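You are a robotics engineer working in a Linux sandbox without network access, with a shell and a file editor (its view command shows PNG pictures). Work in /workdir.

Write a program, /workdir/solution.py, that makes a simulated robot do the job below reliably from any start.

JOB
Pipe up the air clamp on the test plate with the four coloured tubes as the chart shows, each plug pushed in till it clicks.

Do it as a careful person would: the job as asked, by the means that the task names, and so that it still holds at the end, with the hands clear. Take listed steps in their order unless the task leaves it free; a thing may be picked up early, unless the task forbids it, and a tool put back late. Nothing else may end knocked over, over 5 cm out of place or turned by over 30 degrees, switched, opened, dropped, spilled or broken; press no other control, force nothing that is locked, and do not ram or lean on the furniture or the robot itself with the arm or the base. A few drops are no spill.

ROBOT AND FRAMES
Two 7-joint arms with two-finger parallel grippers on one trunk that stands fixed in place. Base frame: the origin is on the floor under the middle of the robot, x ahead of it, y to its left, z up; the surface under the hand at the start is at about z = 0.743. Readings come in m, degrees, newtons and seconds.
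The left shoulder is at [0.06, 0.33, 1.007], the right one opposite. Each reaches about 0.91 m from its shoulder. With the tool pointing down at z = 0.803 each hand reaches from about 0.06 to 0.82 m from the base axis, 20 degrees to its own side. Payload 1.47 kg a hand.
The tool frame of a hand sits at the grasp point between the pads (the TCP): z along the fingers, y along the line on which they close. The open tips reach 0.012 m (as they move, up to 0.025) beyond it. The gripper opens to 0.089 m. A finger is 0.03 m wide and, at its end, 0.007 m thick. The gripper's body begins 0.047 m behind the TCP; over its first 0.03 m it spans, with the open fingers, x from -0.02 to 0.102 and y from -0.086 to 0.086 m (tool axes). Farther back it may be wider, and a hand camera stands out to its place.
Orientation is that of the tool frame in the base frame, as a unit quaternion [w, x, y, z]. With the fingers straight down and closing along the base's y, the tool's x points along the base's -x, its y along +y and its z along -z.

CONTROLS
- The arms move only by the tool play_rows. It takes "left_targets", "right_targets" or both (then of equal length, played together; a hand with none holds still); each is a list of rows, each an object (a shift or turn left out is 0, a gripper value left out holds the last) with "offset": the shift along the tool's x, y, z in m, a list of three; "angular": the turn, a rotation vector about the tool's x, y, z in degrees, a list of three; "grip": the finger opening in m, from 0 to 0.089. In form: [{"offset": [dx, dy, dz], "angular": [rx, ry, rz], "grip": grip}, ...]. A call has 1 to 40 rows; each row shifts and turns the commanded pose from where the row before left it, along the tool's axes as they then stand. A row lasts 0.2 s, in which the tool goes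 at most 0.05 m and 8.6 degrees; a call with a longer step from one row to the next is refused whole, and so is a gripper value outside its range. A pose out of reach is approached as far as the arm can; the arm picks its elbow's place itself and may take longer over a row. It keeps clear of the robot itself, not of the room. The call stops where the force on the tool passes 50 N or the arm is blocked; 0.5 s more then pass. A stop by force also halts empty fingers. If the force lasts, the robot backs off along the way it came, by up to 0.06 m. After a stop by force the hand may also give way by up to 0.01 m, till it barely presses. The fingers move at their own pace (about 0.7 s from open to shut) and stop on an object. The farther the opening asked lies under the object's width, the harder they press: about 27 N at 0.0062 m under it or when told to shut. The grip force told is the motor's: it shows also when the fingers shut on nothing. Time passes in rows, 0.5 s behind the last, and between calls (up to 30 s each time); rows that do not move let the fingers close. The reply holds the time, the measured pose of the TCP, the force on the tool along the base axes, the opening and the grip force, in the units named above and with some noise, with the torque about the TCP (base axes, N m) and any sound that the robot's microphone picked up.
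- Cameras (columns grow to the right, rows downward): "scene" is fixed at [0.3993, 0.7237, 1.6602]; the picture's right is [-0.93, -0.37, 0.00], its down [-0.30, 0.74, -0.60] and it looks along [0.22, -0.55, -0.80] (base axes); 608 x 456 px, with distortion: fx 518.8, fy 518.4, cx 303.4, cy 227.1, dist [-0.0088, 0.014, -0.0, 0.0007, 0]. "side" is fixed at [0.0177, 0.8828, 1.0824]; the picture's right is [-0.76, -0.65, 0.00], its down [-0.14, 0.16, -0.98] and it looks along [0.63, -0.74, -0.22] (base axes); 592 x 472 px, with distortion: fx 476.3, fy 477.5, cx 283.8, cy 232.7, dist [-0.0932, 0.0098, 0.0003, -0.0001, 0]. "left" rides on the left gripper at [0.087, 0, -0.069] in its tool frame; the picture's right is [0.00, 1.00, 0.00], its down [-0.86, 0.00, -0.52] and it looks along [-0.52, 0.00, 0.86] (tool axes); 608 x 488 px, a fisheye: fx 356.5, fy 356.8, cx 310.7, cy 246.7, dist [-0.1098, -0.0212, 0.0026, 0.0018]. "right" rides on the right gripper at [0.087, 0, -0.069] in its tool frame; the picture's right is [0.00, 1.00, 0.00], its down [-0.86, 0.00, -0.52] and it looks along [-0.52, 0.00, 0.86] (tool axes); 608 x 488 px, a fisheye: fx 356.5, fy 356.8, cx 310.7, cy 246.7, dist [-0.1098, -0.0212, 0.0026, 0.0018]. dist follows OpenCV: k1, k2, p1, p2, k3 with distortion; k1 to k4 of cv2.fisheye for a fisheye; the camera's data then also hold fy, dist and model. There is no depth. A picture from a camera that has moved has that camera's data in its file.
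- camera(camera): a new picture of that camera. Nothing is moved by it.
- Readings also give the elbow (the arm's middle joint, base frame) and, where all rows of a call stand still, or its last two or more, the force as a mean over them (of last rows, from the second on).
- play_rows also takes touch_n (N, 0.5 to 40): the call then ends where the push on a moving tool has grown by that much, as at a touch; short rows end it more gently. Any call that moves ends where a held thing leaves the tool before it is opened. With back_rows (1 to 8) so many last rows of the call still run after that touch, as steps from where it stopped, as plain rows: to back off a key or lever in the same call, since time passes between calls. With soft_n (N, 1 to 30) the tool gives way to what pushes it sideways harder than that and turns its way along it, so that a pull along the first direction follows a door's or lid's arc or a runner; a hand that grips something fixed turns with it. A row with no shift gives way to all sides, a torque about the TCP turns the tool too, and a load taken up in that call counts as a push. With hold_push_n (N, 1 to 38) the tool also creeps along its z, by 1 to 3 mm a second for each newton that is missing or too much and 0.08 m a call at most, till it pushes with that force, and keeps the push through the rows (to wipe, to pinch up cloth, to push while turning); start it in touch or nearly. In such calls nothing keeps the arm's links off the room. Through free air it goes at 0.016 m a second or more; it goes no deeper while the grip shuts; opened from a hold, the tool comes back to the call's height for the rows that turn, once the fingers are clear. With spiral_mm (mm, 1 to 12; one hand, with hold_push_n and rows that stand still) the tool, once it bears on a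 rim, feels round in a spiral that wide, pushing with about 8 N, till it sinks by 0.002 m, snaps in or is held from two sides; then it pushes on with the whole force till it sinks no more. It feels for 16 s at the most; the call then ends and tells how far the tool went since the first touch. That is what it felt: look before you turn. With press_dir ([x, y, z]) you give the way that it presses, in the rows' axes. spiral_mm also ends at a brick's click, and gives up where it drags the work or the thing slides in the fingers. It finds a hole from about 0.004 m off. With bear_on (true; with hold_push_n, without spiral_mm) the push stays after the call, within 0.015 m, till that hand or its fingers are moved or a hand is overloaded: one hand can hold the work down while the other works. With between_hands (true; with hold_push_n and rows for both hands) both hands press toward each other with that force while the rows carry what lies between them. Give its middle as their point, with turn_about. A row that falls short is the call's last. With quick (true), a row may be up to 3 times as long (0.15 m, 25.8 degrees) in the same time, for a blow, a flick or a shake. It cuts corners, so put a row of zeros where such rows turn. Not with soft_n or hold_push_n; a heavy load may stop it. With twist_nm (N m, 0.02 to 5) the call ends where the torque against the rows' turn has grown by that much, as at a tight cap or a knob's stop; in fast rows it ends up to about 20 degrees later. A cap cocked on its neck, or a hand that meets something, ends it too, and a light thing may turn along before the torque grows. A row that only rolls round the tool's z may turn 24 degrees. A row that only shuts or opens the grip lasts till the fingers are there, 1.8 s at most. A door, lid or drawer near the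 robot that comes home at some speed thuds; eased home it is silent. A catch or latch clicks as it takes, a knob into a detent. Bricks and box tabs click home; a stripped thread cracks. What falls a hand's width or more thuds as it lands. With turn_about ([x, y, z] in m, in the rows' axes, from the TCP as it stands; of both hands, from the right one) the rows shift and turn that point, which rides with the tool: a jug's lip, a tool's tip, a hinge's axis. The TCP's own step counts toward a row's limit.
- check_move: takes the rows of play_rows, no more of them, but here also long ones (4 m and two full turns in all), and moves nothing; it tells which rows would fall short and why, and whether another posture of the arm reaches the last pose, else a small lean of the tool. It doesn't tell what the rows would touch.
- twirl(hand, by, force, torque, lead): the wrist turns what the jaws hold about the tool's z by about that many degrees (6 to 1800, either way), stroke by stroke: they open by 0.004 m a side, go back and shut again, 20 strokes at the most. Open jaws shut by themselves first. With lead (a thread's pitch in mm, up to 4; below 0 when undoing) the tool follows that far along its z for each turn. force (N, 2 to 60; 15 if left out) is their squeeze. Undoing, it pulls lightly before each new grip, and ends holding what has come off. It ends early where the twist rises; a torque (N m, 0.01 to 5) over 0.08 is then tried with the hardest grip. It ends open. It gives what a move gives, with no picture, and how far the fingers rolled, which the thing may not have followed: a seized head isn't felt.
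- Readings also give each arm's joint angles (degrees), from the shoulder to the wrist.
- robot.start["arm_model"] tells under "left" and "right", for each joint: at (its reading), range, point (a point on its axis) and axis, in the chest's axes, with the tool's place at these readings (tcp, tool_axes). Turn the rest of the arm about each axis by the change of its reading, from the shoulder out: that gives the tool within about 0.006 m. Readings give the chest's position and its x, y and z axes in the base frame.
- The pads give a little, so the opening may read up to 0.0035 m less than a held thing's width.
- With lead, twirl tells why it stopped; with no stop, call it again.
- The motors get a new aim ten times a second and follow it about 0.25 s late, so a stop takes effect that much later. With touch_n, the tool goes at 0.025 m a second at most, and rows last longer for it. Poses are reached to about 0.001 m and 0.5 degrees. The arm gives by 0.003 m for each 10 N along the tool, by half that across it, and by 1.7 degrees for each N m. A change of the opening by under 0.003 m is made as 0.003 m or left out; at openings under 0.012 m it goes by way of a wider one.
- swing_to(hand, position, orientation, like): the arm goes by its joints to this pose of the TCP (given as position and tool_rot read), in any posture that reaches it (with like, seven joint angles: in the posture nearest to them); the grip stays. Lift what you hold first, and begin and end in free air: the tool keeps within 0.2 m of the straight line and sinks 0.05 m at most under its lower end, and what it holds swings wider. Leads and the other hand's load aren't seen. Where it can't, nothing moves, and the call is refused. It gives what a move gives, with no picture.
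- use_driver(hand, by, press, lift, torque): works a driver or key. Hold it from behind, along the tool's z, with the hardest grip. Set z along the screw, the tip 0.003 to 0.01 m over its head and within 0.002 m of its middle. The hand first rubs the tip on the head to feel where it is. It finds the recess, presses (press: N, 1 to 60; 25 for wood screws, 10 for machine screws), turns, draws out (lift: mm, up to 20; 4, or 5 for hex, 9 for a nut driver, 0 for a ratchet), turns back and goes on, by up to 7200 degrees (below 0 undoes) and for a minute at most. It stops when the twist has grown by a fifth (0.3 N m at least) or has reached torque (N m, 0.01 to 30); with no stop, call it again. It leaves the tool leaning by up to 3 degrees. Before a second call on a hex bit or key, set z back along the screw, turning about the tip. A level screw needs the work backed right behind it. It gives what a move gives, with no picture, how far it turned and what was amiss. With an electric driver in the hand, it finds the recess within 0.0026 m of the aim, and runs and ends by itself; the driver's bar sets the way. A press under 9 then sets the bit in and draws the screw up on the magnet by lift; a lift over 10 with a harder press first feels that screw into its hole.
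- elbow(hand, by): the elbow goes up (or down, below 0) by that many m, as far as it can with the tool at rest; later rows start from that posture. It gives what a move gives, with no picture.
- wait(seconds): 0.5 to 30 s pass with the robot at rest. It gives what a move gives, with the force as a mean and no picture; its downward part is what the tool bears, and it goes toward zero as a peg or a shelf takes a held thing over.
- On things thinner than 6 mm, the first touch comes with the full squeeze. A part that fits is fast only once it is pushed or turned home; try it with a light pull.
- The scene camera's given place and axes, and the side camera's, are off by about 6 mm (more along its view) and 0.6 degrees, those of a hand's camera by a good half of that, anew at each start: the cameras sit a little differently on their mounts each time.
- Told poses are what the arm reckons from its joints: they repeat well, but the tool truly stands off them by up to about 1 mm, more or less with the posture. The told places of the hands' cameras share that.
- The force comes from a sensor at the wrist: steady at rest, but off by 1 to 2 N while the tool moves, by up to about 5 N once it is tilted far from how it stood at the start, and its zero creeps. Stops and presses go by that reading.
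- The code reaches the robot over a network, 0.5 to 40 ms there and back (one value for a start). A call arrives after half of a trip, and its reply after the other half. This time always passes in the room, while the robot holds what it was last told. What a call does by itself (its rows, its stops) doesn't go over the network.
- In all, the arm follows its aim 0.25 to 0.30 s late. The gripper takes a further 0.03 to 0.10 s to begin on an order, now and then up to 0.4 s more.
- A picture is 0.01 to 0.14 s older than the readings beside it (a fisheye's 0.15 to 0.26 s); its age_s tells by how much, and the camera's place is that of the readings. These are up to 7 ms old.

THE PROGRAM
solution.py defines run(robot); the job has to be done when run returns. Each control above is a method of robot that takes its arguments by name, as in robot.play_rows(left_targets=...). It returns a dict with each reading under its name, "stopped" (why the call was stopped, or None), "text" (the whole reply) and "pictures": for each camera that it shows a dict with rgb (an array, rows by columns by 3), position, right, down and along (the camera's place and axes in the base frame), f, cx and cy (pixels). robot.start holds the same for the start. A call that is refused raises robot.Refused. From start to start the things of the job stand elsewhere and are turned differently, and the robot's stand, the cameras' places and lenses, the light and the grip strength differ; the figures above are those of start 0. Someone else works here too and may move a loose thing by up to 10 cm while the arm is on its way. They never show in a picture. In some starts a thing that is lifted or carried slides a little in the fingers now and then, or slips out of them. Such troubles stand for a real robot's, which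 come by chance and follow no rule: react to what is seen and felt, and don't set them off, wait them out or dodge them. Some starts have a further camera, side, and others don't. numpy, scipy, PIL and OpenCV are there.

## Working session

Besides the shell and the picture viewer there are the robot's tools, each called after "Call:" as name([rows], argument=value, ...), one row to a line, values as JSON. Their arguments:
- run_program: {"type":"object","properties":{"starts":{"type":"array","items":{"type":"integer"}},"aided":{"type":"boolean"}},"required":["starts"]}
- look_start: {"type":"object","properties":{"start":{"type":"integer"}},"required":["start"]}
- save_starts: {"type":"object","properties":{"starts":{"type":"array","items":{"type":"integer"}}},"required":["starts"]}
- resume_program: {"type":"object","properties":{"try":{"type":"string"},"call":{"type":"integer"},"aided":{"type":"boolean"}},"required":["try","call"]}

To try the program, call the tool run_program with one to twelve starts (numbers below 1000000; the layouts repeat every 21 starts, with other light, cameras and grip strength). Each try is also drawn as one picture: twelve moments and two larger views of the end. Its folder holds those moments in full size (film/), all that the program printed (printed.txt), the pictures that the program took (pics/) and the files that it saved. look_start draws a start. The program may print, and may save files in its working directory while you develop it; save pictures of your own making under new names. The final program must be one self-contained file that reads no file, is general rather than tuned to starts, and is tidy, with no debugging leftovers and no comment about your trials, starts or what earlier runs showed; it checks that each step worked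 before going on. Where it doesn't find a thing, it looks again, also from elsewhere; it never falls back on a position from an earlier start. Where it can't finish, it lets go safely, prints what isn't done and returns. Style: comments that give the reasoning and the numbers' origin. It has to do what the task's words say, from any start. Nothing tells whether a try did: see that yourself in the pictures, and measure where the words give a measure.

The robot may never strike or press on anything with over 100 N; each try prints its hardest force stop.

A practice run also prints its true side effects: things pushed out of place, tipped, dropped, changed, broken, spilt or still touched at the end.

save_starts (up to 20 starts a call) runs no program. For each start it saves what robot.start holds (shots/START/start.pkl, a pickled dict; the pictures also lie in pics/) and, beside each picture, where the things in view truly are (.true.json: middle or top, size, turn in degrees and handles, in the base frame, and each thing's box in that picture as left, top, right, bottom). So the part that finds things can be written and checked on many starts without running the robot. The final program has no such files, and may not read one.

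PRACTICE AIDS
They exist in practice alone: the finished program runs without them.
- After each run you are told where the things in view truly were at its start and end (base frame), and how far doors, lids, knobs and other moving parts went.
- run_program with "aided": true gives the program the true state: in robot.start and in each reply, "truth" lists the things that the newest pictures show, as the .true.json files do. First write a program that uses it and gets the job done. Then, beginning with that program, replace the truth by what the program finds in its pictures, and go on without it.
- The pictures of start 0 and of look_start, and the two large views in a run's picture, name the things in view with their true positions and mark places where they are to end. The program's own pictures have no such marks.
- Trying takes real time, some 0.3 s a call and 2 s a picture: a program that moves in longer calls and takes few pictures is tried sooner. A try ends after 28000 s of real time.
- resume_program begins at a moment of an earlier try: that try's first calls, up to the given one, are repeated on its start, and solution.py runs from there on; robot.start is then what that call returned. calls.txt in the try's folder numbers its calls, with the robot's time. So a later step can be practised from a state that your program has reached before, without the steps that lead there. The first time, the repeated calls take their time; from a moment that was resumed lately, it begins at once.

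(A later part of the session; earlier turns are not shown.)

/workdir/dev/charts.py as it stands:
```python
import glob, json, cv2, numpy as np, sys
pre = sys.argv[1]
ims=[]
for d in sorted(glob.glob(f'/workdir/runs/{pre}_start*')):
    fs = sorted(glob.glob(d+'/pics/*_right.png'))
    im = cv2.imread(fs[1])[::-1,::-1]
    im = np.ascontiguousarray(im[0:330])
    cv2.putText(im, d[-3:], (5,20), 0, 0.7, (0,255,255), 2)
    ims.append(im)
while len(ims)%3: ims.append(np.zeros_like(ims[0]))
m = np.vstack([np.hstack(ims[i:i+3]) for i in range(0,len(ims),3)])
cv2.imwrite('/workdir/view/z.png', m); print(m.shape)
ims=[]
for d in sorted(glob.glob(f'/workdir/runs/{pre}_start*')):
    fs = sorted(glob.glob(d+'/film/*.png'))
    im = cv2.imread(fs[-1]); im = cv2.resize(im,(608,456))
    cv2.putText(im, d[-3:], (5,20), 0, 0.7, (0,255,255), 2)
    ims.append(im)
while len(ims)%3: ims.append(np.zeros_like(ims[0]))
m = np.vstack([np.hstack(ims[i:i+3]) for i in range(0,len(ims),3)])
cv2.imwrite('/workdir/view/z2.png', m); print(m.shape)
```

```bash
cd /workdir; python3 dev/charts.py 035; sed -n 820,1220p solution.py
```

```text
(1320, 1824, 3)
(1824, 1824, 3)
        self.call("play_rows", **{hand + "_targets": [{"grip": width}]})

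    def unwind(self, hand):
        """Reaching out from near the shoulder can leave the upper arm or the forearm turned half round,
        near their joints' stops.  Swing them back, well above the bench, with the hand where it is."""
        joints = self.now[hand + "_joint angles"]
        if abs(joints[2]) < 70.0 and abs(joints[4]) < 100.0 and joints[5] > 0.0:
            return
        if self.at(hand)[2] < TRAVEL_Z + 0.05:
            self.play({hand: [moved(self.at(hand), UP * (TRAVEL_Z + 0.08 - self.at(hand)[2]))]})
        at = self.at(hand)
        turned = twist(hand, at) if joints[5] > 0.0 else twist(hand, at) % 360.0
        like = [-SIDE[hand] * bearing(at[:3] - shoulder(hand)), 10.0, 0.0, joints[3], 0.0, abs(joints[5]),
                float(np.clip(SIDE[hand] * (turned - 180.0), -170.0, 170.0))]
        with contextlib.suppress(Trouble):      # the rows may well do without it
            self.call("swing_to", hand=hand, position=at[:3].tolist(), orientation=self.now[hand + "_tool_rot"], like=like)

    def look(self, hand):
        """A picture; the hand has to have been still for 0.3 s, as a fisheye's picture is that old."""
        picture = self.call("camera", camera=hand)["pictures"][hand]
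        seat = self.seats.setdefault(hand, camera_seat(picture, self.at(hand)))
        return View(hand, picture, self.at(hand), self.width(hand), seat, self.mounts[hand])


# ---------------------------------------------------------------- looking the work over
def look_with_both(rig, frame, u, v, w, yaw, tilt, roll=0.0):
    """Pictures from this pose of the left hand, in the frame of a plate, and from its mirror image."""
    rig.go({hand: [eased(hand, rig.wound(hand, pose(frame.to_base([u, s * v, w]), frame.yaw + s * yaw, tilt, s * roll)), 5.0)]
            for hand, s in SIDE.items()}, grip=OPEN, rest=2)
    return [rig.look(hand) for hand in HANDS]


def survey(rig):
    """Find the plate, then look at its ports from several sides to calibrate both cameras."""
    views = []
    for place in ((0.51, 0.17, 0.97), (0.56, 0.25, 0.97), (0.46, 0.14, 0.97), (0.60, 0.14, 1.04)):
        views += look_with_both(rig, Plate(np.zeros(3), 0.0), *place, 0.0, 15.0)
        plate = find_plate(views)
        if plate:
            break
    else:
        raise Trouble("the test plate's ports were not found")
    for k, at in enumerate((
            (-0.19, 0.15, 0.15, 0.0, -15.0, 0.0),       # this one shows the fingertips before the plain mat
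            (-0.13, 0.15, 0.09, 0.0, 20.0, 0.0), (-0.09, 0.15, 0.16, 45.0, 10.0, 0.0),
            (-0.12, 0.22, 0.12, 15.0, 12.0, 22.0), (-0.10, 0.26, 0.10, 10.0, 15.0, 0.0),
            (-0.09, 0.13, 0.13, 20.0, 10.0, -10.0))):
        views += look_with_both(rig, plate, *at)
        if k >= 3:
            for within in (0.016, 0.005):
                plate, rig.mounts, counts = adjust(views, plate, rig.mounts, within)
            if min(counts.values()) >= 12:      # twice as many numbers as a mount has unknowns, twice over
                break
    if min(counts.values()) < 6:
        raise Trouble("the ports were seen too seldom to calibrate the cameras")
    return plate, {hand: colour_cast([view for view in views if view.hand == hand], plate) for hand in HANDS}


def chart_lines(view, plate):
    """The chart has the ports in a row, in their order on the plate, and a line hangs from each in its
    tube's colour.  Gives the lines' colours from the left, for each level at which all eight show."""
    rgb = view.flatten(view.rgb.astype(np.float32), plate.to_base([0.22, 0.46, 0.19]),
                       -0.001 * plate.axes[1], -0.002 * UP, (100, 920))
    light = np.log(cv2.blur(rgb, (3, 3)) + 20.0)
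    # A line is 5 mm wide and has the same paper 8 mm to each side.  Its tint against that paper is free
    # of the light's colour, and 0.25 to 0.9 deep; grain stays under 0.1.
    before, after = np.roll(light, 8, 1), np.roll(light, -8, 1)
    paper = (before + after) / 2.0
    tint = (light - paper) @ np.exp(1j * np.radians([0.0, 120.0, 240.0]))
    depth = np.abs(tint)
    is_line = (depth > 0.14) & (depth == cv2.dilate(depth, np.ones((1, 11), np.uint8))) & (np.abs(before - after).max(2) < 0.12)
    levels = []
    for row in np.flatnonzero(is_line.sum(1) >= len(PORT_V)):
        white, hues = paper[row, is_line[row]].mean(1), np.angle(tint[row, is_line[row]], deg=True)
        levels.append(tuple(min(COLOURS, key=lambda name: abs(wrap(hue - COLOURS[name])))
                            for hue in hues[white > np.median(white) - 0.4]))   # the room behind is darker
    return [lines for lines in levels if all(lines.count(name) == 2 for name in COLOURS)]


def read_chart(rig, plate):
    """The two ports of each colour, once a band 25 mm high or more shows the lines and nearly all of it agrees."""
    levels = []
    for at in ((-0.04, 0.13, 0.23, 0.0, 45.0), (0.0, 0.22, 0.28, 0.0, 40.0), (-0.10, 0.13, 0.20, -10.0, 42.0)):
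        levels += [lines for view in look_with_both(rig, plate, *at) for lines in chart_lines(view, plate)]
        for lines in set(levels):
            if levels.count(lines) > max(12, 0.8 * len(levels)):
                return {name: tuple(port for port, line in zip(PORT_V, lines) if line == name) for name in COLOURS}
    raise Trouble("the chart could not be read")


def colour_at(views, name, points, mask="open", witnesses=1):
    """How surely a tube of this colour is at each point: every view that sees the point has to show it,
    and there have to be so many of them."""
    pixels = [view.project(points) for view in views]
    sees = np.array([sample(getattr(view, mask), px) > 0.5 for view, px in zip(views, pixels)])
    values = np.array([sample(view.colour[name], px) for view, px in zip(views, pixels)])
    return np.where(sees, values, 1.0).min(0) * (sees.sum(0) >= witnesses)


def crowding(views, hold, raised):
    """How much of other tubes lies where the fingers have to go: 0 for none, and about 4 for one right
    under a finger.  Loose tubes lie flat; the raised ones, which are plugged in, are looked for up to the
    ports' height, and between the fingers too.  It takes two views to tell a tube's height, and to tell
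    a loop of the tube itself from the part to be taken."""
    frame = np.array([hold.axis, heading(hold.yaw + 90.0), UP])
    middle, counts = hold.point - hold.axis * (0.010 if hold.is_plug else 0.0), []
    for name in COLOURS:
        boxes = [(0.0115, 0.022, -0.002, 0.002, 1 + (name == hold.colour))]
        if name in raised and name != hold.colour:
            boxes.append((0.0, 0.026, 0.014, 0.040, 2))
        for near, far, low, high, witnesses in boxes:
            grid = np.mgrid[-0.018:0.019:0.002, near:far:0.002, low:high:0.003].reshape(3, -1).T
            points = middle + np.vstack([grid, grid * [1.0, -1.0, 1.0]]) @ frame
            counts.append((colour_at(views, name, points, witnesses=witnesses) > 0.5).sum())
    return max(max(counts) - 5, 0) / 25.0       # a tube's width is 3 points; up to 5 are grain


class Overview:
    """The tubes as views from above show them: for each colour its free plugs, spots along it, and
    whether something lies across it or hides a part of it."""

    def __init__(self, views, plate, chart, plugged):
        self.views, maps = views, [Map(view, plate) for view in views]
        self.plugs, self.spots, self.covered = {}, {}, {}
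        for name, ports in chart.items():
            taken = [before_port(plate, port, -0.012) for port in ports if port in plugged]
            if len(taken) == 2:
                continue
            found, self.spots[name] = [], []
            for flat in maps:
                view = flat.view
                self.spots[name] += [spot for spot in flat.spots(name) if self.nearest(spot.point)[0] is view
                                     and box_distance(plate.to_plate(spot.point), BENCH) < 0.02]
                for guess in flat.plugs(name):
                    ray = unit(guess.point - view.place)
                    if -ray[2] > 0.6 and all(np.linalg.norm(np.cross(point - view.place, ray)) > 0.025 for point in taken):
                        plug = lying_plug(view, guess, plate)
                        if plug.quality > 0.68:     # a bare piece of tube gives about 0.55
                            found.append((plug.quality * guess.quality * -ray[2], plug))
            self.plugs[name] = []
            for _, plug in sorted(found, key=lambda entry: -entry[0]):
                if len(self.plugs[name]) + len(taken) < 2 and all(
                        np.linalg.norm(plug.point - other.point) > 0.05 for other in self.plugs[name]):
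                    self.plugs[name].append(plug)
            self.covered[name] = self.crossed(name, maps)

    def ends(self, name):
        """The two holds on a tube that lie farthest apart."""
        return max(itertools.combinations(self.spots[name] + self.plugs[name], 2), default=(),
                   key=lambda pair: np.linalg.norm(pair[0].point - pair[1].point))

    def middle(self, name):
        """Between those two.  If only one of them is a plug, the other end may be hidden."""
        a, b = sorted(self.ends(name), key=lambda end: end.is_plug)
        return (a.point + b.point) / 2.0 if a.is_plug == b.is_plug else b.point + SPAN[name] / 2.0 * unit(a.point - b.point)

    def nearest(self, point):
        """The view that looks most steeply on the point, in a list of one."""
        return [max(self.views, key=lambda view: sample(view.open, view.project(point[None]))[0]
                    - unit(point - view.place)[2])]

    def crossed(self, name, maps):
        """A tube that runs under another one shows as two or more long pieces."""
        if not self.spots[name]:
            return True
        middle = np.median([spot.point for spot in self.spots[name]], 0)
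        flat = next(flat for flat in maps if flat.view is self.nearest(middle)[0])
        on_bench = flat.colour[name][int((BENCH[0] - Map.CORNER[0]) / Map.STEP):]
        stats = cv2.connectedComponentsWithStats((on_bench > 0.4).astype(np.uint8))[2][1:]
        return (np.hypot(stats[:, 2], stats[:, 3]) * Map.STEP > 0.04).sum() > 1


# ---------------------------------------------------------------- the job
class Step:
    """One thing to do: take a hold with a hand, and carry it along the path that route(hold) gives."""

    def __init__(self, hand, hold, route=None, port=None, raking=None):
        self.hand, self.hold, self.route, self.port, self.raking = hand, hold, route, port, raking


class Job:
    def __init__(self, robot):
        self.rig = Rig(robot)
        self.plugged = set()        # ports that have their plug
        self.doubted = set()        # those of them whose plug may have come loose since
        self.pressed = set()        # those that have been pressed home again
        self.tried = []             # (hand, hold) where a step went wrong, or a shift began or ended
        self.shifts = dict.fromkeys(COLOURS, 0)     # how often each tube has been shifted
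        self.balks = dict.fromkeys(COLOURS, 0)      # and how often in a row it could not be taken
        self.plate = self.casts = self.chart = None

    # ------------------------------------------------------------ looking
    def look(self, hand):
        view = self.rig.look(hand)
        read_colours(view, self.plate, self.casts[hand])
        return view

    def look_from(self, paths):
        self.rig.go(paths, rest=2)
        return [self.look(hand) for hand in paths]

    def over(self, hand, to):
        """The way to a pose over the fixtures: up, across and down."""
        now = self.rig.at(hand)
        high = [moved(at, UP * max(TRAVEL_Z - at[2], 0.0)) for at in (now, to)]
        return [eased(hand, at, -WRIST_SLACK) for at in high] + [to]

    def set_out(self, hand, to):
        """Take a hand to a pose, and the other one out of its way."""
        idle = next(other for other in HANDS if other != hand)
        parked = pose([0.40, 0.53 * SIDE[idle], 1.08], *self.rig.at(idle)[3:])
        self.rig.unwind(hand)
        self.rig.go({hand: self.over(hand, to), idle: self.over(idle, eased(idle, parked, 30.0))}, grip=OPEN, rest=2)

    def overview(self, again):
        """Look down on the bench with both hands; each time that it is again, from other places too."""
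        def facing_ports(hand, u, v):       # the wrist is wound whichever way lets it face them best
            at, now = pose(self.plate.to_base([u, SIDE[hand] * v, 0.25]), self.plate.yaw, -12.0), self.rig.at(hand)[3]
            return min((eased(hand, path[0], 12.0) for path in windings(hand, at[None])),
                       key=lambda at: abs(wrap(at[3] - self.plate.yaw)) + abs(at[3] - now) / 40.0)

        # From the first place, 0.25 over the ports, the picture just reaches past the bench's edge.
        places, views = [(-0.12, 0.20), (-0.19, 0.36), (-0.20, 0.15), (-0.02, 0.30)], []
        for u, v in places[:1] + [places[1 + k % 3] for k in range(min(again, 3))]:
            views += self.look_from({hand: self.over(hand, facing_ports(hand, u, v)) for hand in HANDS})
        self.plate.set_plugs(self.plugged)
        seen = Overview(views, self.plate, self.chart, self.plugged)
        if self.rig.heard("pop"):
            self.doubted |= self.plugged
        self.doubted |= {port for name in COLOURS for port in self.chart[name]
                         if port in self.plugged - self.pressed and not self.looks_plugged(seen, name, port)}
        return seen

    def looks_plugged(self, seen, name, port):
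        """Where no finger hides them, the back of the sleeve and the tube's first bit show before the port."""
        line = self.plate.port(port) - np.outer(np.arange(0.018, 0.038, 0.002), self.plate.axes[0])
        return colour_at(seen.nearest(line[-1]), name, line, "past_hand", witnesses=0).mean() > 0.6

    # ------------------------------------------------------------ choosing
    def raised(self):
        return [name for name in COLOURS if self.plugged & set(self.chart[name])]

    def squeeze(self, views, hold):
        """A cost for other tubes under the fingers.  At first none are put up with.  But they yield to a
        gentle hand, so from the second time in a row that a tube could not be taken, more and more are."""
        cost = crowding(views, hold, self.raised())
        return cost if cost <= 0.5 * max(self.balks[hold.colour] - 1, 0) ** 2 else np.inf

    def second_route(self, hand, first, second):
        def route(plug):
            paths = windings(hand, second_path(self.plate, plug, first, second))
            if not paths:
                return np.inf, None
            inserted = moved(paths[0][-1], (STAND_OFF + 0.012) * self.plate.axes[0])
            return strain(hand, np.vstack([paths[0], inserted])), paths[0]
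        return route

    def first_route(self, hand, port, angle):
        def route(plug):
            grasp, ways = self.rig.wound(hand, grasp_pose(plug)), []
            for end, in windings(hand, holding(before_port(self.plate, port, STAND_OFF), self.plate.yaw)[None]):
                path, cost = first_path(self.plate, hand, grasp, end, plug.colour, port, angle, bool(self.plugged))
                inserted = moved(end, (STAND_OFF + 0.012) * self.plate.axes[0])
                ways.append((cost + strain(hand, np.vstack([path, inserted])) + abs(end[3] - grasp[3]) / 900.0, path))
            return min(ways, key=lambda way: way[0])
        return route

    def shift_route(self, hand, change):
        """Take a tube by a spot and put it down as change(spot) says: at a point, turned by an angle,
        and carried there by way of two points in the air."""
        def route(spot):
            best, (point, turn, airborne) = (np.inf, None), change(spot)
            for flip in (0.0, 180.0):
                start = grasp_pose(spot) + [0.0, 0.0, 0.0, flip, 0.0, 0.0]
                end = pose([*point[:2], self.plate.floor(point) + FINGERTIP + 0.012], start[3] + turn)
                for path in windings(hand, np.array([start, moved(start, UP * 0.04), end])):
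                    high = [eased(hand, pose(via + UP * FINGERTIP, at[3]), -WRIST_SLACK) for via, at in zip(airborne, path[::2])]
                    path = np.array([*path[:2], *high, moved(path[2], UP * 0.04), path[2]])
                    cost = strain(hand, path) + abs(path[0, 3] - self.rig.at(hand)[3]) / 900.0
                    if cost < best[0] and fits(self.plate, path[0]):
                        best = cost, path
            return best
        return route

    def tails(self, name, first, second):
        """The angles at which the tail may be laid so that a hand can finish the tube, with their costs."""
        options = []
        for angle, cost in tail_angles(name):
            free = tail_end(self.plate, name, first, angle)
            cost += min(self.second_route(hand, first, second)(free)[0] for hand in HANDS)
            cost += 0.4 * (angle * (PORT_V[second] - PORT_V[first]) < 0.0)      # the longer way round
            if cost < np.inf:
                options.append((angle, cost))
        return options

    def plug_steps(self, seen, plug):
        """The ways to bring this plug to a port, with their costs."""
        hangs = self.plate.to_plate(plug.point)[0] < BENCH[0] - 0.027      # past the edge by more than its sleeve
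        squeeze = self.squeeze(seen.views, plug)
        if hangs or squeeze == np.inf or not fits(self.plate, grasp_pose(plug)):
            return []
        steps = []
        for hand, (port, other) in itertools.product(HANDS, itertools.permutations(self.chart[plug.colour])):
            if port in self.plugged or stretch(hand, grasp_pose(plug)) > REACH:
                continue
            if other in self.plugged:
                routes = [(self.second_route(hand, other, port), 0.0)]
            else:
                routes = [(self.first_route(hand, port, angle), cost) for angle, cost in self.tails(plug.colour, port, other)]
            steps += [(cost + squeeze + route(plug)[0] + self.bad_luck(hand, plug), Step(hand, plug, route, port))
                      for route, cost in routes]
        return [step for step in steps if step[0] < np.inf]

    def swings(self, seen, name, port):
        """For a tube that is plugged in at one end: spots to take it by and ways to swing its tail about
        the port, each with a cost."""
        plate, span, pivot = self.plate, SPAN[name], before_port(self.plate, port, 0.009)
        spots = [(abs(np.linalg.norm(spot.point - pivot) - 0.7 * span) / 0.1, spot) for spot in seen.spots[name]
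                 if 0.14 < np.linalg.norm(spot.point - pivot) < span - 0.06]    # there it lies on the bench
        changes = []
        for angle, cost in self.tails(name, port, next(other for other in self.chart[name] if other != port)):
            def swing(spot, way=plate.yaw + 180.0 - angle):
                point = pivot + (np.linalg.norm((spot.point - pivot)[:2]) - 0.015) * heading(way)
                point[2] = spot.point[2]
                along = spot.yaw + 180.0 * (spot.axis @ (spot.point - pivot) < 0.0)
                # High enough for a hanging plug to clear the bench's edge, and nearer the port so as not to pull.
                return point, wrap(way - along), np.array([spot.point, point]) + UP * 0.11 + 0.025 * plate.axes[0]
            cost += 2.0 * (crowding(seen.views, tail_end(plate, name, port, angle), self.raised()) > 0.0)
            changes.append((cost, swing))
        return spots, changes

    def lays(self, seen, name):
        """The same for a loose tube, best taken near its middle.  It is laid along the plate, and carried
        over the plate too: it could spring or creep off the bench if it came down near the edge."""
        plate, span = self.plate, SPAN[name]
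        middle, ends, changes = seen.middle(name), [end.point for end in seen.ends(name)], []
        for u, v in itertools.product((-0.11, -0.15, -0.185), np.arange(-0.25, 0.26, 0.1)):
            place = plate.to_base([u, v, 0.0])
            place[2] = plate.floor(place) + PLUG_R
            plugs = [Hold(name, place + s * span / 2.0 * plate.axes[1], plate.yaw + s * 90.0) for s in (1, -1)]
            costs = [cost for plug in plugs for cost, _ in self.plug_steps(seen, plug)]
            if costs and np.linalg.norm(place - middle) > 0.05:
                line = place + np.outer(np.linspace(-0.55, 0.55, 80) * span, plate.axes[1])
                crowded = any(colour_at(seen.nearest(place), other, line + du * plate.axes[0]).max() > 0.8
                              for other in COLOURS if other != name for du in (-0.02, 0.0, 0.02))
                crowded += self.caged(line, self.raised()).any()

                def lay(spot, place=place):
                    # The tube lands in line with the piece that is held.  Its longer end, seen or not, has to
                    # hang clear of the loops, and is laid out as the hand comes down from over the middle.
                    turn = (plate.yaw - spot.yaw) % 180.0 - 90.0
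                    off = np.copysign(np.linalg.norm(spot.point - middle), (spot.point - middle) @ spot.axis)
                    start = spot.point + max(-0.15 - plate.to_plate(spot.point)[0], 0.0) * plate.axes[0]
                    airborne = np.array([start, place]) + UP * (span - np.linalg.norm(ends - spot.point, axis=1).min() + 0.05)
                    return place + off * heading(spot.yaw + turn), turn, airborne
                changes.append((min(costs) + crowded + 0.4 * (u < -0.17) + abs(v) / 2.0, lay))

        def pinned(spot):       # lifted where loops hold it down on both sides, a tube would kink
            along = (under_loops - spot.point) @ spot.axis
            return (along < 0.005).any() and (along > -0.005).any()

        points = np.array([spot.point for spot in seen.spots[name]])
        under_loops = points[self.caged(points, self.raised(), 0.0)]
        return [(np.linalg.norm(spot.point - middle) / 0.1 + 4.0 * pinned(spot), spot) for spot in seen.spots[name]], changes

    def shift_steps(self, seen, name):
        """The ways to lay a tube so that one of its plugs can be brought to a port, with their costs."""
        if len(seen.spots[name]) < 2:
            return []
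        taken = self.plugged & set(self.chart[name])
        spots, changes = self.swings(seen, name, *taken) if taken else self.lays(seen, name)
        spots = [(cost + self.squeeze(seen.views, spot), spot) for cost, spot in spots]
        free = ((cost, spot) for cost, spot in sorted(spots, key=lambda entry: entry[0] + self.bad_luck(None, entry[1]))
                if cost < np.inf
                and any(fits(self.plate, grasp_pose(spot) + [0.0, 0.0, 0.0, flip, 0.0, 0.0]) for flip in (0.0, 180.0)))
        steps = []
        for (spot_cost, spot), (change_cost, change), hand in itertools.product(
                itertools.islice(free, 6), sorted(changes, key=lambda entry: entry[0])[:6], HANDS):
            route = self.shift_route(hand, change)
            cost, path = route(spot)
            if cost < np.inf:
                cost += self.bad_luck(hand, spot) + self.bad_luck(None, Hold(name, path[-1, :3], 0.0, is_plug=False))
                steps.append((cost + spot_cost + change_cost, Step(hand, spot, route)))
        return steps

    def rake_steps(self, seen, name):
        """The ways to rake a tube away from the fixtures, or a plug away from the rim, with their costs.
        Raked near its middle, a tube moves as a whole; next to a plug the fingers' heels would land on it."""
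        plate, steps = self.plate, []
        holds = [(spot, -0.11, np.linalg.norm(spot.point - np.mean([other.point for other in seen.spots[name]], 0)) / 0.1)
                 for spot in seen.spots[name] if plate.to_plate(spot.point)[0] > -0.075 and name not in self.raised()
                 and all(np.linalg.norm(spot.point - plug.point) > 0.04 for plug in seen.plugs[name])]
        holds += [(plug, -0.255, 1.0) for plug in seen.plugs[name] if -0.24 < plate.to_plate(plug.point)[0] < PLATE[0]]
        for (hold, to, cost), side in itertools.product(holds, (1.0, -1.0)):
            path = rake_path(plate, hold, side, to) if abs(hold.axis @ plate.axes[0]) < 0.6 else None
            if path is not None:
                ahead = to - 0.01 - plate.to_plate(hold.point)[0]
                swept = hold.point + skin(np.array([ahead, 0.03, -0.025, 0.025, 0.0, 0.0]), 0.002) @ plate.axes
                cost += sum(3.0 * (colour_at(seen.views, other, swept).max() > 0.8) for other in COLOURS if other != name)
                steps += [(cost + strain(hand, wound) + self.bad_luck(hand, hold), Step(hand, hold, raking=wound))
                          for hand in HANDS for wound in windings(hand, path)]
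```

View /workdir/view/z2.png

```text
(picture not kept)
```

```bash
cd /workdir; sed -n 1220,1600p solution.py
```

```text
                          for hand in HANDS for wound in windings(hand, path)]
        return [step for step in steps if step[0] < np.inf]

    def bad_luck(self, hand, hold):
        """What has been tried at this place before, evidently in vain, is put off for other ways."""
        return sum(2.0 + 0.5 * (hand == before) for before, other in self.tried
                   if (other.colour, other.is_plug) == (hold.colour, hold.is_plug)
                   and np.linalg.norm((other.point - hold.point)[:2]) < 0.03)

    def caged(self, points, names, room=0.03):
        """Which points are inside the loops that these tubes make when plugged in, or too near to them to
        leave room for a finger.  A loop reaches 0.15 out from the ports."""
        u, v, _ = self.plate.to_plate(np.reshape(points, (-1, 3))).T
        ends = [sorted(PORT_V[port] for port in self.chart[name]) for name in names]
        return (u > -0.15 - room) & np.any([(low - room < v) & (v < high + room) for low, high in ends], 0)

    def traps(self, seen, direct):
        """For each loose tube, what it costs to plug it in next and the others in their best order.  Each
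        costs by how much of it lies under loops when its turn comes; more if its direct steps are caged
        too, and more again if no end is in the open.  A tube that has to be shifted anyway is best shifted
        before any loop is made over it."""
        loose = [name for name in seen.plugs if name not in self.raised()]
        spots = {name: [spot.point for spot in seen.spots[name]] for name in loose}
        ends = {name: [end.point for end in seen.ends(name) if fits(self.plate, grasp_pose(end))] for name in loose}
        plugs = {name: [step.hold.point for _, step in direct[name]] for name in loose}

        def burden(name, loops):
            covered = self.caged(spots[name], loops)
            lost = sum(self.caged(holds[name], loops).all() for holds in (plugs, ends))
            return 2.0 * (covered.mean() + lost) if covered.any() else 0.0

        def too_soon(name):
            return sum(self.caged(spots[other], [name], 0.0).any() for other in loose if other != name and not plugs[other])

        costs = {order: sum(burden(name, [*self.raised(), *order[:k]]) for k, name in enumerate(order))
                 for order in itertools.permutations(loose)}
        return {name: min(costs[order] for order in costs if order[0] == name) - min(costs.values()) + 4.0 * too_soon(name)
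                for name in loose}

    def choose(self, seen):
        """The cheapest step.  A loose tube that hangs over the bench's edge is saved before it creeps off,
        and a begun tube is finished.  Then come those near the ports, and of two loose ones the one on
        top.  A tube is only shifted where its plugs are hard to use as it lies."""
        direct = {name: [step for plug in plugs for step in self.plug_steps(seen, plug)] for name, plugs in seen.plugs.items()}
        traps = self.traps(seen, direct)

        def delay(name):
            points = [hold.point for hold in seen.spots[name] + seen.plugs[name]]
            depths = [-self.plate.to_plate(point)[0] for point in points] or [0.2]
            if name in self.raised():
                return -3.0
            if max(depths) > -BENCH[0]:
                return -16.0
            beneath = seen.covered[name] and not self.caged(points, self.raised()).any()
            return min(np.median(depths), 0.18) / 0.08 + 1.5 * beneath

        steps = []
        for name in sorted(seen.plugs, key=delay):
            if steps and delay(name) > min(cost for cost, _ in steps):
                break
            options = direct[name]
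            for more in (self.shift_steps, self.rake_steps):
                if not options or min(cost for cost, _ in options) > 2.4:
                    options += [(cost + 0.3 + self.shifts[name], step) for cost, step in more(seen, name)]
            steps += [(delay(name) + cost + (traps.get(name, 0.0) if step.port else 0.0), step) for cost, step in options]
        return min(steps, key=lambda entry: entry[0])[1] if steps else None

    # ------------------------------------------------------------ taking hold
    def path_for(self, step, hold):
        """The step's path from this hold on, or None if the hand cannot take it so."""
        cost, path = step.route(hold)
        return path if cost < np.inf and fits(self.plate, path[0]) else None

    def find_again(self, step, views, near, within):
        """The step's hold as the last of the views shows it.  On a tube, a spot close by will do."""
        flat = Map(views[-1], self.plate)
        if near.is_plug:
            found = [lying_plug(views[-1], guess, self.plate) for guess in flat.plugs(near.colour, near.point, within)]
            found = [plug for plug in found if plug.quality > 0.62][:1]
        else:
            found = sorted(flat.spots(near.colour, near.point, within),
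                           key=lambda spot: np.linalg.norm(spot.point - near.point))[:7]
            found = sorted((spot for spot in found if self.path_for(step, spot) is not None),
                           key=lambda spot: crowding(views, spot, self.raised()))
        if not found:
            raise Trouble(f"the {step.hold} is gone or out of reach")
        return found[0]

    def close_look(self, step):
        """Look at the hold from beside it and from over it.  Gives it as it lies now, its path, and
        whether other tubes crowd it."""
        rig, plate, hand = self.rig, self.plate, step.hand

        def path_for(hold):
            path = self.path_for(step, hold)
            if path is None:
                raise Trouble(f"the {hold} cannot be taken as it lies")
            return path

        # Seen from 0.11 to one side, the hold's height and slope show; the side nearer the arm is easier.
        yaw = path_for(step.hold)[0, 3]
        sides = [pose([*(step.hold.point + s * 0.11 * heading(yaw + 90.0))[:2], TRAVEL_Z - 0.02], yaw) for s in (1, -1)]
        self.set_out(hand, eased(hand, min(sides, key=lambda at: stretch(hand, at) + plate.to_plate(at[:3])[0]), -10.0))
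        views = [self.look(hand)]
        first = self.find_again(step, views, step.hold, 0.13)      # someone may have moved it by 0.1
        hover = moved(path_for(first)[0], UP * HOVER)
        above = eased(hand, moved(hover, UP * 0.13), -WRIST_SLACK)
        rig.go({hand: [above]})
        rig.unwind(hand)
        views += self.look_from({hand: [above, hover]})
        hold = self.find_again(step, views, first, 0.05)
        if hold.is_plug:
            # Two views give the height to 1 mm and the slope to 2 degrees.  If the plug lies flat, or
            # they disagree because it is still creeping over the bench, the bench gives them better.
            both = plug_from(views, [first, hold], plate)
            if both.quality < 0.68 and hold.quality < 0.8:
                raise Trouble(f"the two looks at the {hold} disagree")
            if both.quality >= 0.68 and (abs(both.point[2] - hold.point[2]) > 0.0025 or abs(both.pitch) > 4.5):
                hold = both
        squeeze = self.squeeze(views, hold)
        if squeeze == np.inf:
            raise Trouble(f"another tube is too near the {hold}")
        return hold, path_for(hold), squeeze > 0.0

    def check_grip(self, hand, hold):
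        """The pads may read 3.5 mm too little.  To shift a tube, its sleeve will do as well."""
        if not 2.0 * (PLUG_R if hold.is_plug else TUBE_R) - 0.0035 < self.rig.width(hand) < 2.0 * PLUG_R + 0.002:
            raise Trouble(f"the {hold.colour} {'plug' if hold.is_plug else 'tube'} is not in the fingers")

    def take(self, hand, hold, grasp):
        """Go down till the fingertips feel the bench, or to the grasp where nothing is under them, and grip.
        Gives the hold's place in the tool frame and how far the hand leans against it."""
        rig = self.rig
        rig.go({hand: [moved(grasp, UP * 0.02)]}, step=0.02)
        rig.settle(hand, moved(grasp, UP * 0.012))
        reply = rig.play({hand: [moved(grasp, UP * -0.003)]}, step=0.0015, touch_n=2.5)
        if not reply["stopped"]:
            rig.play({hand: [grasp]})
        elif rig.at(hand)[2] > grasp[2] + 0.003:
            raise Trouble(f"the fingers came down on something beside the {hold}")
        rig.grip(hand, 0.0)
        self.check_grip(hand, hold)
        at = rig.at(hand)
        return (hold.point - at[:3]) @ axes(at) * [1.0, 0.0, 1.0], at[4] - hold.pitch

    def rake(self, step):
        rig, hand, (down, out) = self.rig, step.hand, step.raking
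        self.set_out(hand, moved(down, UP * 0.14))
        rig.grip(hand, 0.0)
        rig.go({hand: [moved(down, UP * 0.06)]}, step=0.02)
        if rig.play({hand: [moved(down, UP * 0.012)]}, step=0.005, touch_n=4.0)["stopped"]:
            raise Trouble(f"something lies over the {step.hold}")
        rig.settle(hand, moved(down, UP * 0.012))
        rig.play({hand: [moved(down, UP * -0.005)]}, step=0.0015, touch_n=2.5)
        above = rig.at(hand)[2] - down[2]
        if above > 0.003:
            raise Trouble(f"the fingers came down on something beside the {step.hold}")
        self.shifts[step.hold.colour] += 1
        self.tried.append((hand, step.hold))
        rig.play({hand: [moved(at, UP * (above + 0.001)) for at in (down, out)]}, step=0.005, touch_n=8.0)
        rig.go({hand: [moved(rig.at(hand), UP * 0.08)]}, step=0.02)
        rig.grip(hand, OPEN)

    def let_go(self, hand):
        """Put down what the hand holds, clear of the fixtures, then open it and lift it."""
        rig, plate = self.rig, self.plate
        at = rig.at(hand)
        if 0.002 < rig.width(hand) < 0.018 and at[2] > plate.floor(at[:3]) + 0.04:
            u = plate.to_plate(at[:3])[0]
            at = moved(at, (np.clip(u, -0.27, -0.07) - u) * plate.axes[0])
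            down = pose([*at[:2], plate.floor(at[:3]) + FINGERTIP + 0.01], at[3], TILT)
            if not rig.play({hand: [at, moved(down, UP * min(at[2] - down[2], 0.04))]}, step=0.03)["stopped"]:
                rig.play({hand: [down]}, step=0.005, touch_n=3.0)
        rig.grip(hand, OPEN)
        at = rig.at(hand)
        if at[2] < TRAVEL_Z - 0.1:
            rig.play({hand: [moved(at, UP * 0.06 - 0.008 * plate.axes[0])]}, step=0.02)

    # ------------------------------------------------------------ plugging in
    def push(self, hand, tip, hole, zero):
        """Push the held plug in from just before the hole.  Tells whether it clicked.

        A straight plug clicks at 15 to 17 N and slides in the fingers at about 24 N.  The arm gives
        sideways under the push, and that or a slant jams the stem.  So the push grows step by step,
        each step gives way to the sideways force, and from 18 N on the plug is rocked, not forced."""
        rig, inward = self.rig, self.plate.axes[0]

        def load():
            return (zero - rig.force(hand)) @ inward

        def depth():
            return (rig.at(hand)[:3] + axes(rig.at(hand)) @ tip - hole) @ inward

        def advance(by):
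            reply = rig.nudge(hand, by * inward + (rig.force(hand) - zero + load() * inward) / STIFF_ACROSS)
            if reply["stopped"] or rig.width(hand) < 0.009:
                raise Trouble("the plug left the fingers or the hand was blocked during the push")

        def build_up(force):
            for _ in range(12):
                if load() > force or rig.heard("snap", forget=False):
                    break
                advance(np.clip((force + 1.0 - load()) / STIFF_ALONG, 0.001, 0.0025))

        rig.heard("snap")
        advance(0.006)
        build_up(7.5)
        if depth() < 0.003:     # in the bore it would be 5 mm deep by now, so it is on the rim
            advance(-load() / STIFF_ALONG - 0.002)
            rig.call("play_rows", **{hand + "_targets": [{}] * 3}, hold_push_n=9.0, spiral_mm=5.0,
                     press_dir=(inward @ axes(rig.at(hand))).tolist(), turn_about=tip.tolist())
        for angle in (-4.0, 4.0, -7.0, 7.0):
            if depth() > 0.002 and not rig.heard("snap", forget=False):
                build_up(18.0)
                if load() > 14.0:       # a plug that is not jammed jumps in as it clicks, and the push drops
                    rows = [{"angular": [0.0, way * angle / 5.0, 0.0]} for way in (1.0, -1.0) for _ in range(5)]
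                    rig.call("play_rows", **{hand + "_targets": rows + [{}] * 3}, turn_about=tip.tolist())
        clicked = rig.heard("snap")
        if clicked:
            build_up(12.0)      # the click comes up to 2 mm before the collar meets the port
        for _ in range(2):      # a loaded arm would jump when the fingers open
            advance(-load() / STIFF_ALONG)
        return clicked

    def leave(self, hand):
        """Let go of a plug in its port, and go up and away from the fixtures."""
        self.rig.grip(hand, OPEN)
        at, inward = self.rig.at(hand), self.plate.axes[0]
        self.rig.go({hand: [moved(at, UP * 0.03 - 0.01 * inward), moved(at, UP * 0.07 - 0.04 * inward)]}, step=0.015)

    def insert(self, hand, colour, port, in_hand, lean):
        """From the stand-off: line the plug up with the port and push it in.  Tells whether it clicked;
        if not, the hand is at the stand-off again."""
        rig, plate, (inward, left, _) = self.rig, self.plate, self.plate.axes
        stand_off, zero = rig.at(hand), rig.force(hand)
        view = self.look(hand)
        # The picture gives the port's place sideways.  Its height is best taken from the survey, as
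        # the plug's was at the grasp: then an error in it cancels.
        hole, pixel = plate.port(port), see_port(view, plate.port(port), plate.yaw, 0.005)
        if pixel is not None:
            hole += (view.on_plane(pixel, hole, inward) - hole) @ left * left
        # A plug that has not moved in the fingers is seen within 1 mm of its place and 2 +- 2 degrees
        # nose down.  More than that is a slide, which is allowed for, or mended by a new grasp.
        plug = held_plug(view, colour, in_hand)
        slid, turned = (plug.point - stand_off[:3]) @ axes(stand_off) - in_hand, stand_off[4] - plug.pitch - 2.0 - lean
        if plug.quality < 0.65 or np.linalg.norm(slid) > 0.005 or not -4.0 - lean < turned < 15.0:
            raise Trouble(f"the {colour} plug has slid in the fingers")
        if np.linalg.norm(slid) > 0.0012 or abs(turned) > 5.0:
            in_hand, lean = in_hand + slid, max(lean + turned, 2.0)
        ready = holding(hole - (TIP + 0.004) * inward, stand_off[3] + wrap(plate.yaw - stand_off[3]), lean, in_hand)
        rig.go({hand: [ready]}, step=0.008)
        rig.settle(hand, ready)
        clicked = self.push(hand, in_hand + TIP * inward @ axes(ready), hole, zero)
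        if not clicked:
            rig.go({hand: [moved(rig.at(hand), -0.015 * inward), stand_off]}, step=0.005, rest=2)
        return clicked

    def press(self, port):
        """Take hold of the plug in a port once more and push it home; or find that it is gone."""
        rig, plate, inward = self.rig, self.plate, self.plate.axes[0]
        print("pressing", port, "again")
        self.doubted.discard(port)
        self.pressed.add(port)
        grasp = holding(before_port(plate, port, -0.008), plate.yaw)    # on the sleeve, home or 5 mm short
        hand, path = min(((hand, path) for hand in HANDS for path in windings(hand, grasp[None])),
                         key=lambda way: strain(*way) + stretch(*way)[0])
        grasp, back = path[0], moved(path[0], UP * 0.06 - 0.04 * inward)
        try:
            self.set_out(hand, back)
            zero = rig.force(hand)
            if see_port(rig.look(hand), plate.port(port), plate.yaw, 0.005) is None:
                rig.go({hand: [moved(grasp, UP * 0.03)]}, step=0.015)
                if rig.play({hand: [grasp]}, step=0.003, touch_n=4.0)["stopped"]:
                    raise Trouble(f"something lies over the plug in {port}")
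                rig.grip(hand, 0.0)
            if 0.009 < rig.width(hand) < 0.015:
                self.push(hand, IN_HAND + TIP * inward @ axes(grasp), plate.port(port), zero)
            else:
                self.plugged.discard(port)
        except Trouble as trouble:
            print("  that failed:", trouble)
        self.leave(hand)

    def carry_out(self, step, guarded):
        rig, hand = self.rig, step.hand
        hold, path, crowded = self.close_look(step)
        in_hand, lean = self.take(hand, hold, path[0])
        # A tube that runs under another or between the fixtures could snag as it is lifted, and a crowded
        # grasp may have caught a second tube.  A plug pulls out at 10 N or more.
        rig.go({hand: path[1:2]}, step=0.015)
        last = len(path) - 1 if crowded else 2 if guarded else 1
        if last > 1 and rig.play({hand: path[2:last + 1]}, touch_n=8.0)["stopped"]:
            nearest = np.linalg.norm(path[2:last + 1, :3] - rig.at(hand)[:3], axis=1).argmin()
            rig.play({hand: path[nearest + 1:0:-1]}, step=0.03)
            raise Trouble(f"the {hold.colour} tube caught on something or slipped")
        rig.go({hand: path[last:]}, step=0.03, turn=7.0, rest=2)
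        self.check_grip(hand, hold)
        if not step.port:
            self.shifts[hold.colour] += 1
            self.tried += [(hand, hold), (hand, Hold(hold.colour, path[-1, :3], 0.0, is_plug=False))]
            self.let_go(hand)
            return
        try:
            if not any(self.insert(hand, hold.colour, step.port, in_hand, lean) for _ in range(2)):
                raise Trouble(f"the {hold.colour} plug did not click into {step.port}")
        except Trouble:
            # A bent tube would spring off anywhere: unbend it before it is put down.
            if hold.colour in self.raised() and rig.width(hand) > 0.002:
                rig.go({hand: path[:0:-1]}, step=0.015, turn=7.0)
            raise
        self.plugged.add(step.port)
        self.pressed.discard(step.port)
        self.leave(hand)

    def attempt(self, step, seen):
        name = step.hold.colour
        print(f"{step.hand} hand: {step.hold} to {step.port or 'a better place'}")
        near_fixtures = any(self.plate.to_plate(spot.point)[0] > -0.012 for spot in seen.spots[name])
        try:
            if step.route:
                self.carry_out(step, name not in self.raised() and (seen.covered[name] or near_fixtures))
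            else:
                self.rake(step)
            self.balks[name] = 0
        except Trouble as trouble:
            print("  that failed:", trouble)
            self.balks[name] += 1
            self.tried.append((step.hand, step.hold))
            self.let_go(step.hand)

    def work(self):
        """Look, do the best next step, and look again, until the last look shows all plugs in."""
        self.plate, self.casts = survey(self.rig)
        self.chart = read_chart(self.rig, self.plate)
        print("the chart shows", ", ".join(f"{name} from {a} to {b}" for name, (a, b) in self.chart.items()))
        again = 0
        for _ in range(70):     # eight steps would do if all lay well and nothing slipped
            try:
                seen = self.overview(again)
                if len(self.plugged - self.doubted) == len(PORT_V):
                    return
                step = None if self.doubted else self.choose(seen)
                again = 0 if step or self.doubted else again + 1
                for port in sorted(self.doubted):
                    self.press(port)
                if step:
                    self.attempt(step, seen)
                elif again:
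                    self.balks = {name: count + 1 for name, count in self.balks.items()}
            except Trouble as trouble:
                print("  that failed:", trouble)
                again += 1
                for hand in HANDS:
                    self.rig.unwind(hand)
            if again > 6:
                raise Trouble("no tube that is left can be seen and reached")


def run(robot):
    job = Job(robot)
    try:
        job.work()
    except Trouble as trouble:
        print("stopped:", trouble)
    missing = sorted(set(PORT_V) - job.plugged | job.doubted)
    if not missing:
        print("done: all eight plugs clicked in")
        return
    print("not done: no plug is known to be home in", ", ".join(missing))
    for hand in HANDS if job.plate else ():
        with contextlib.suppress(Trouble):
            job.let_go(hand)
```

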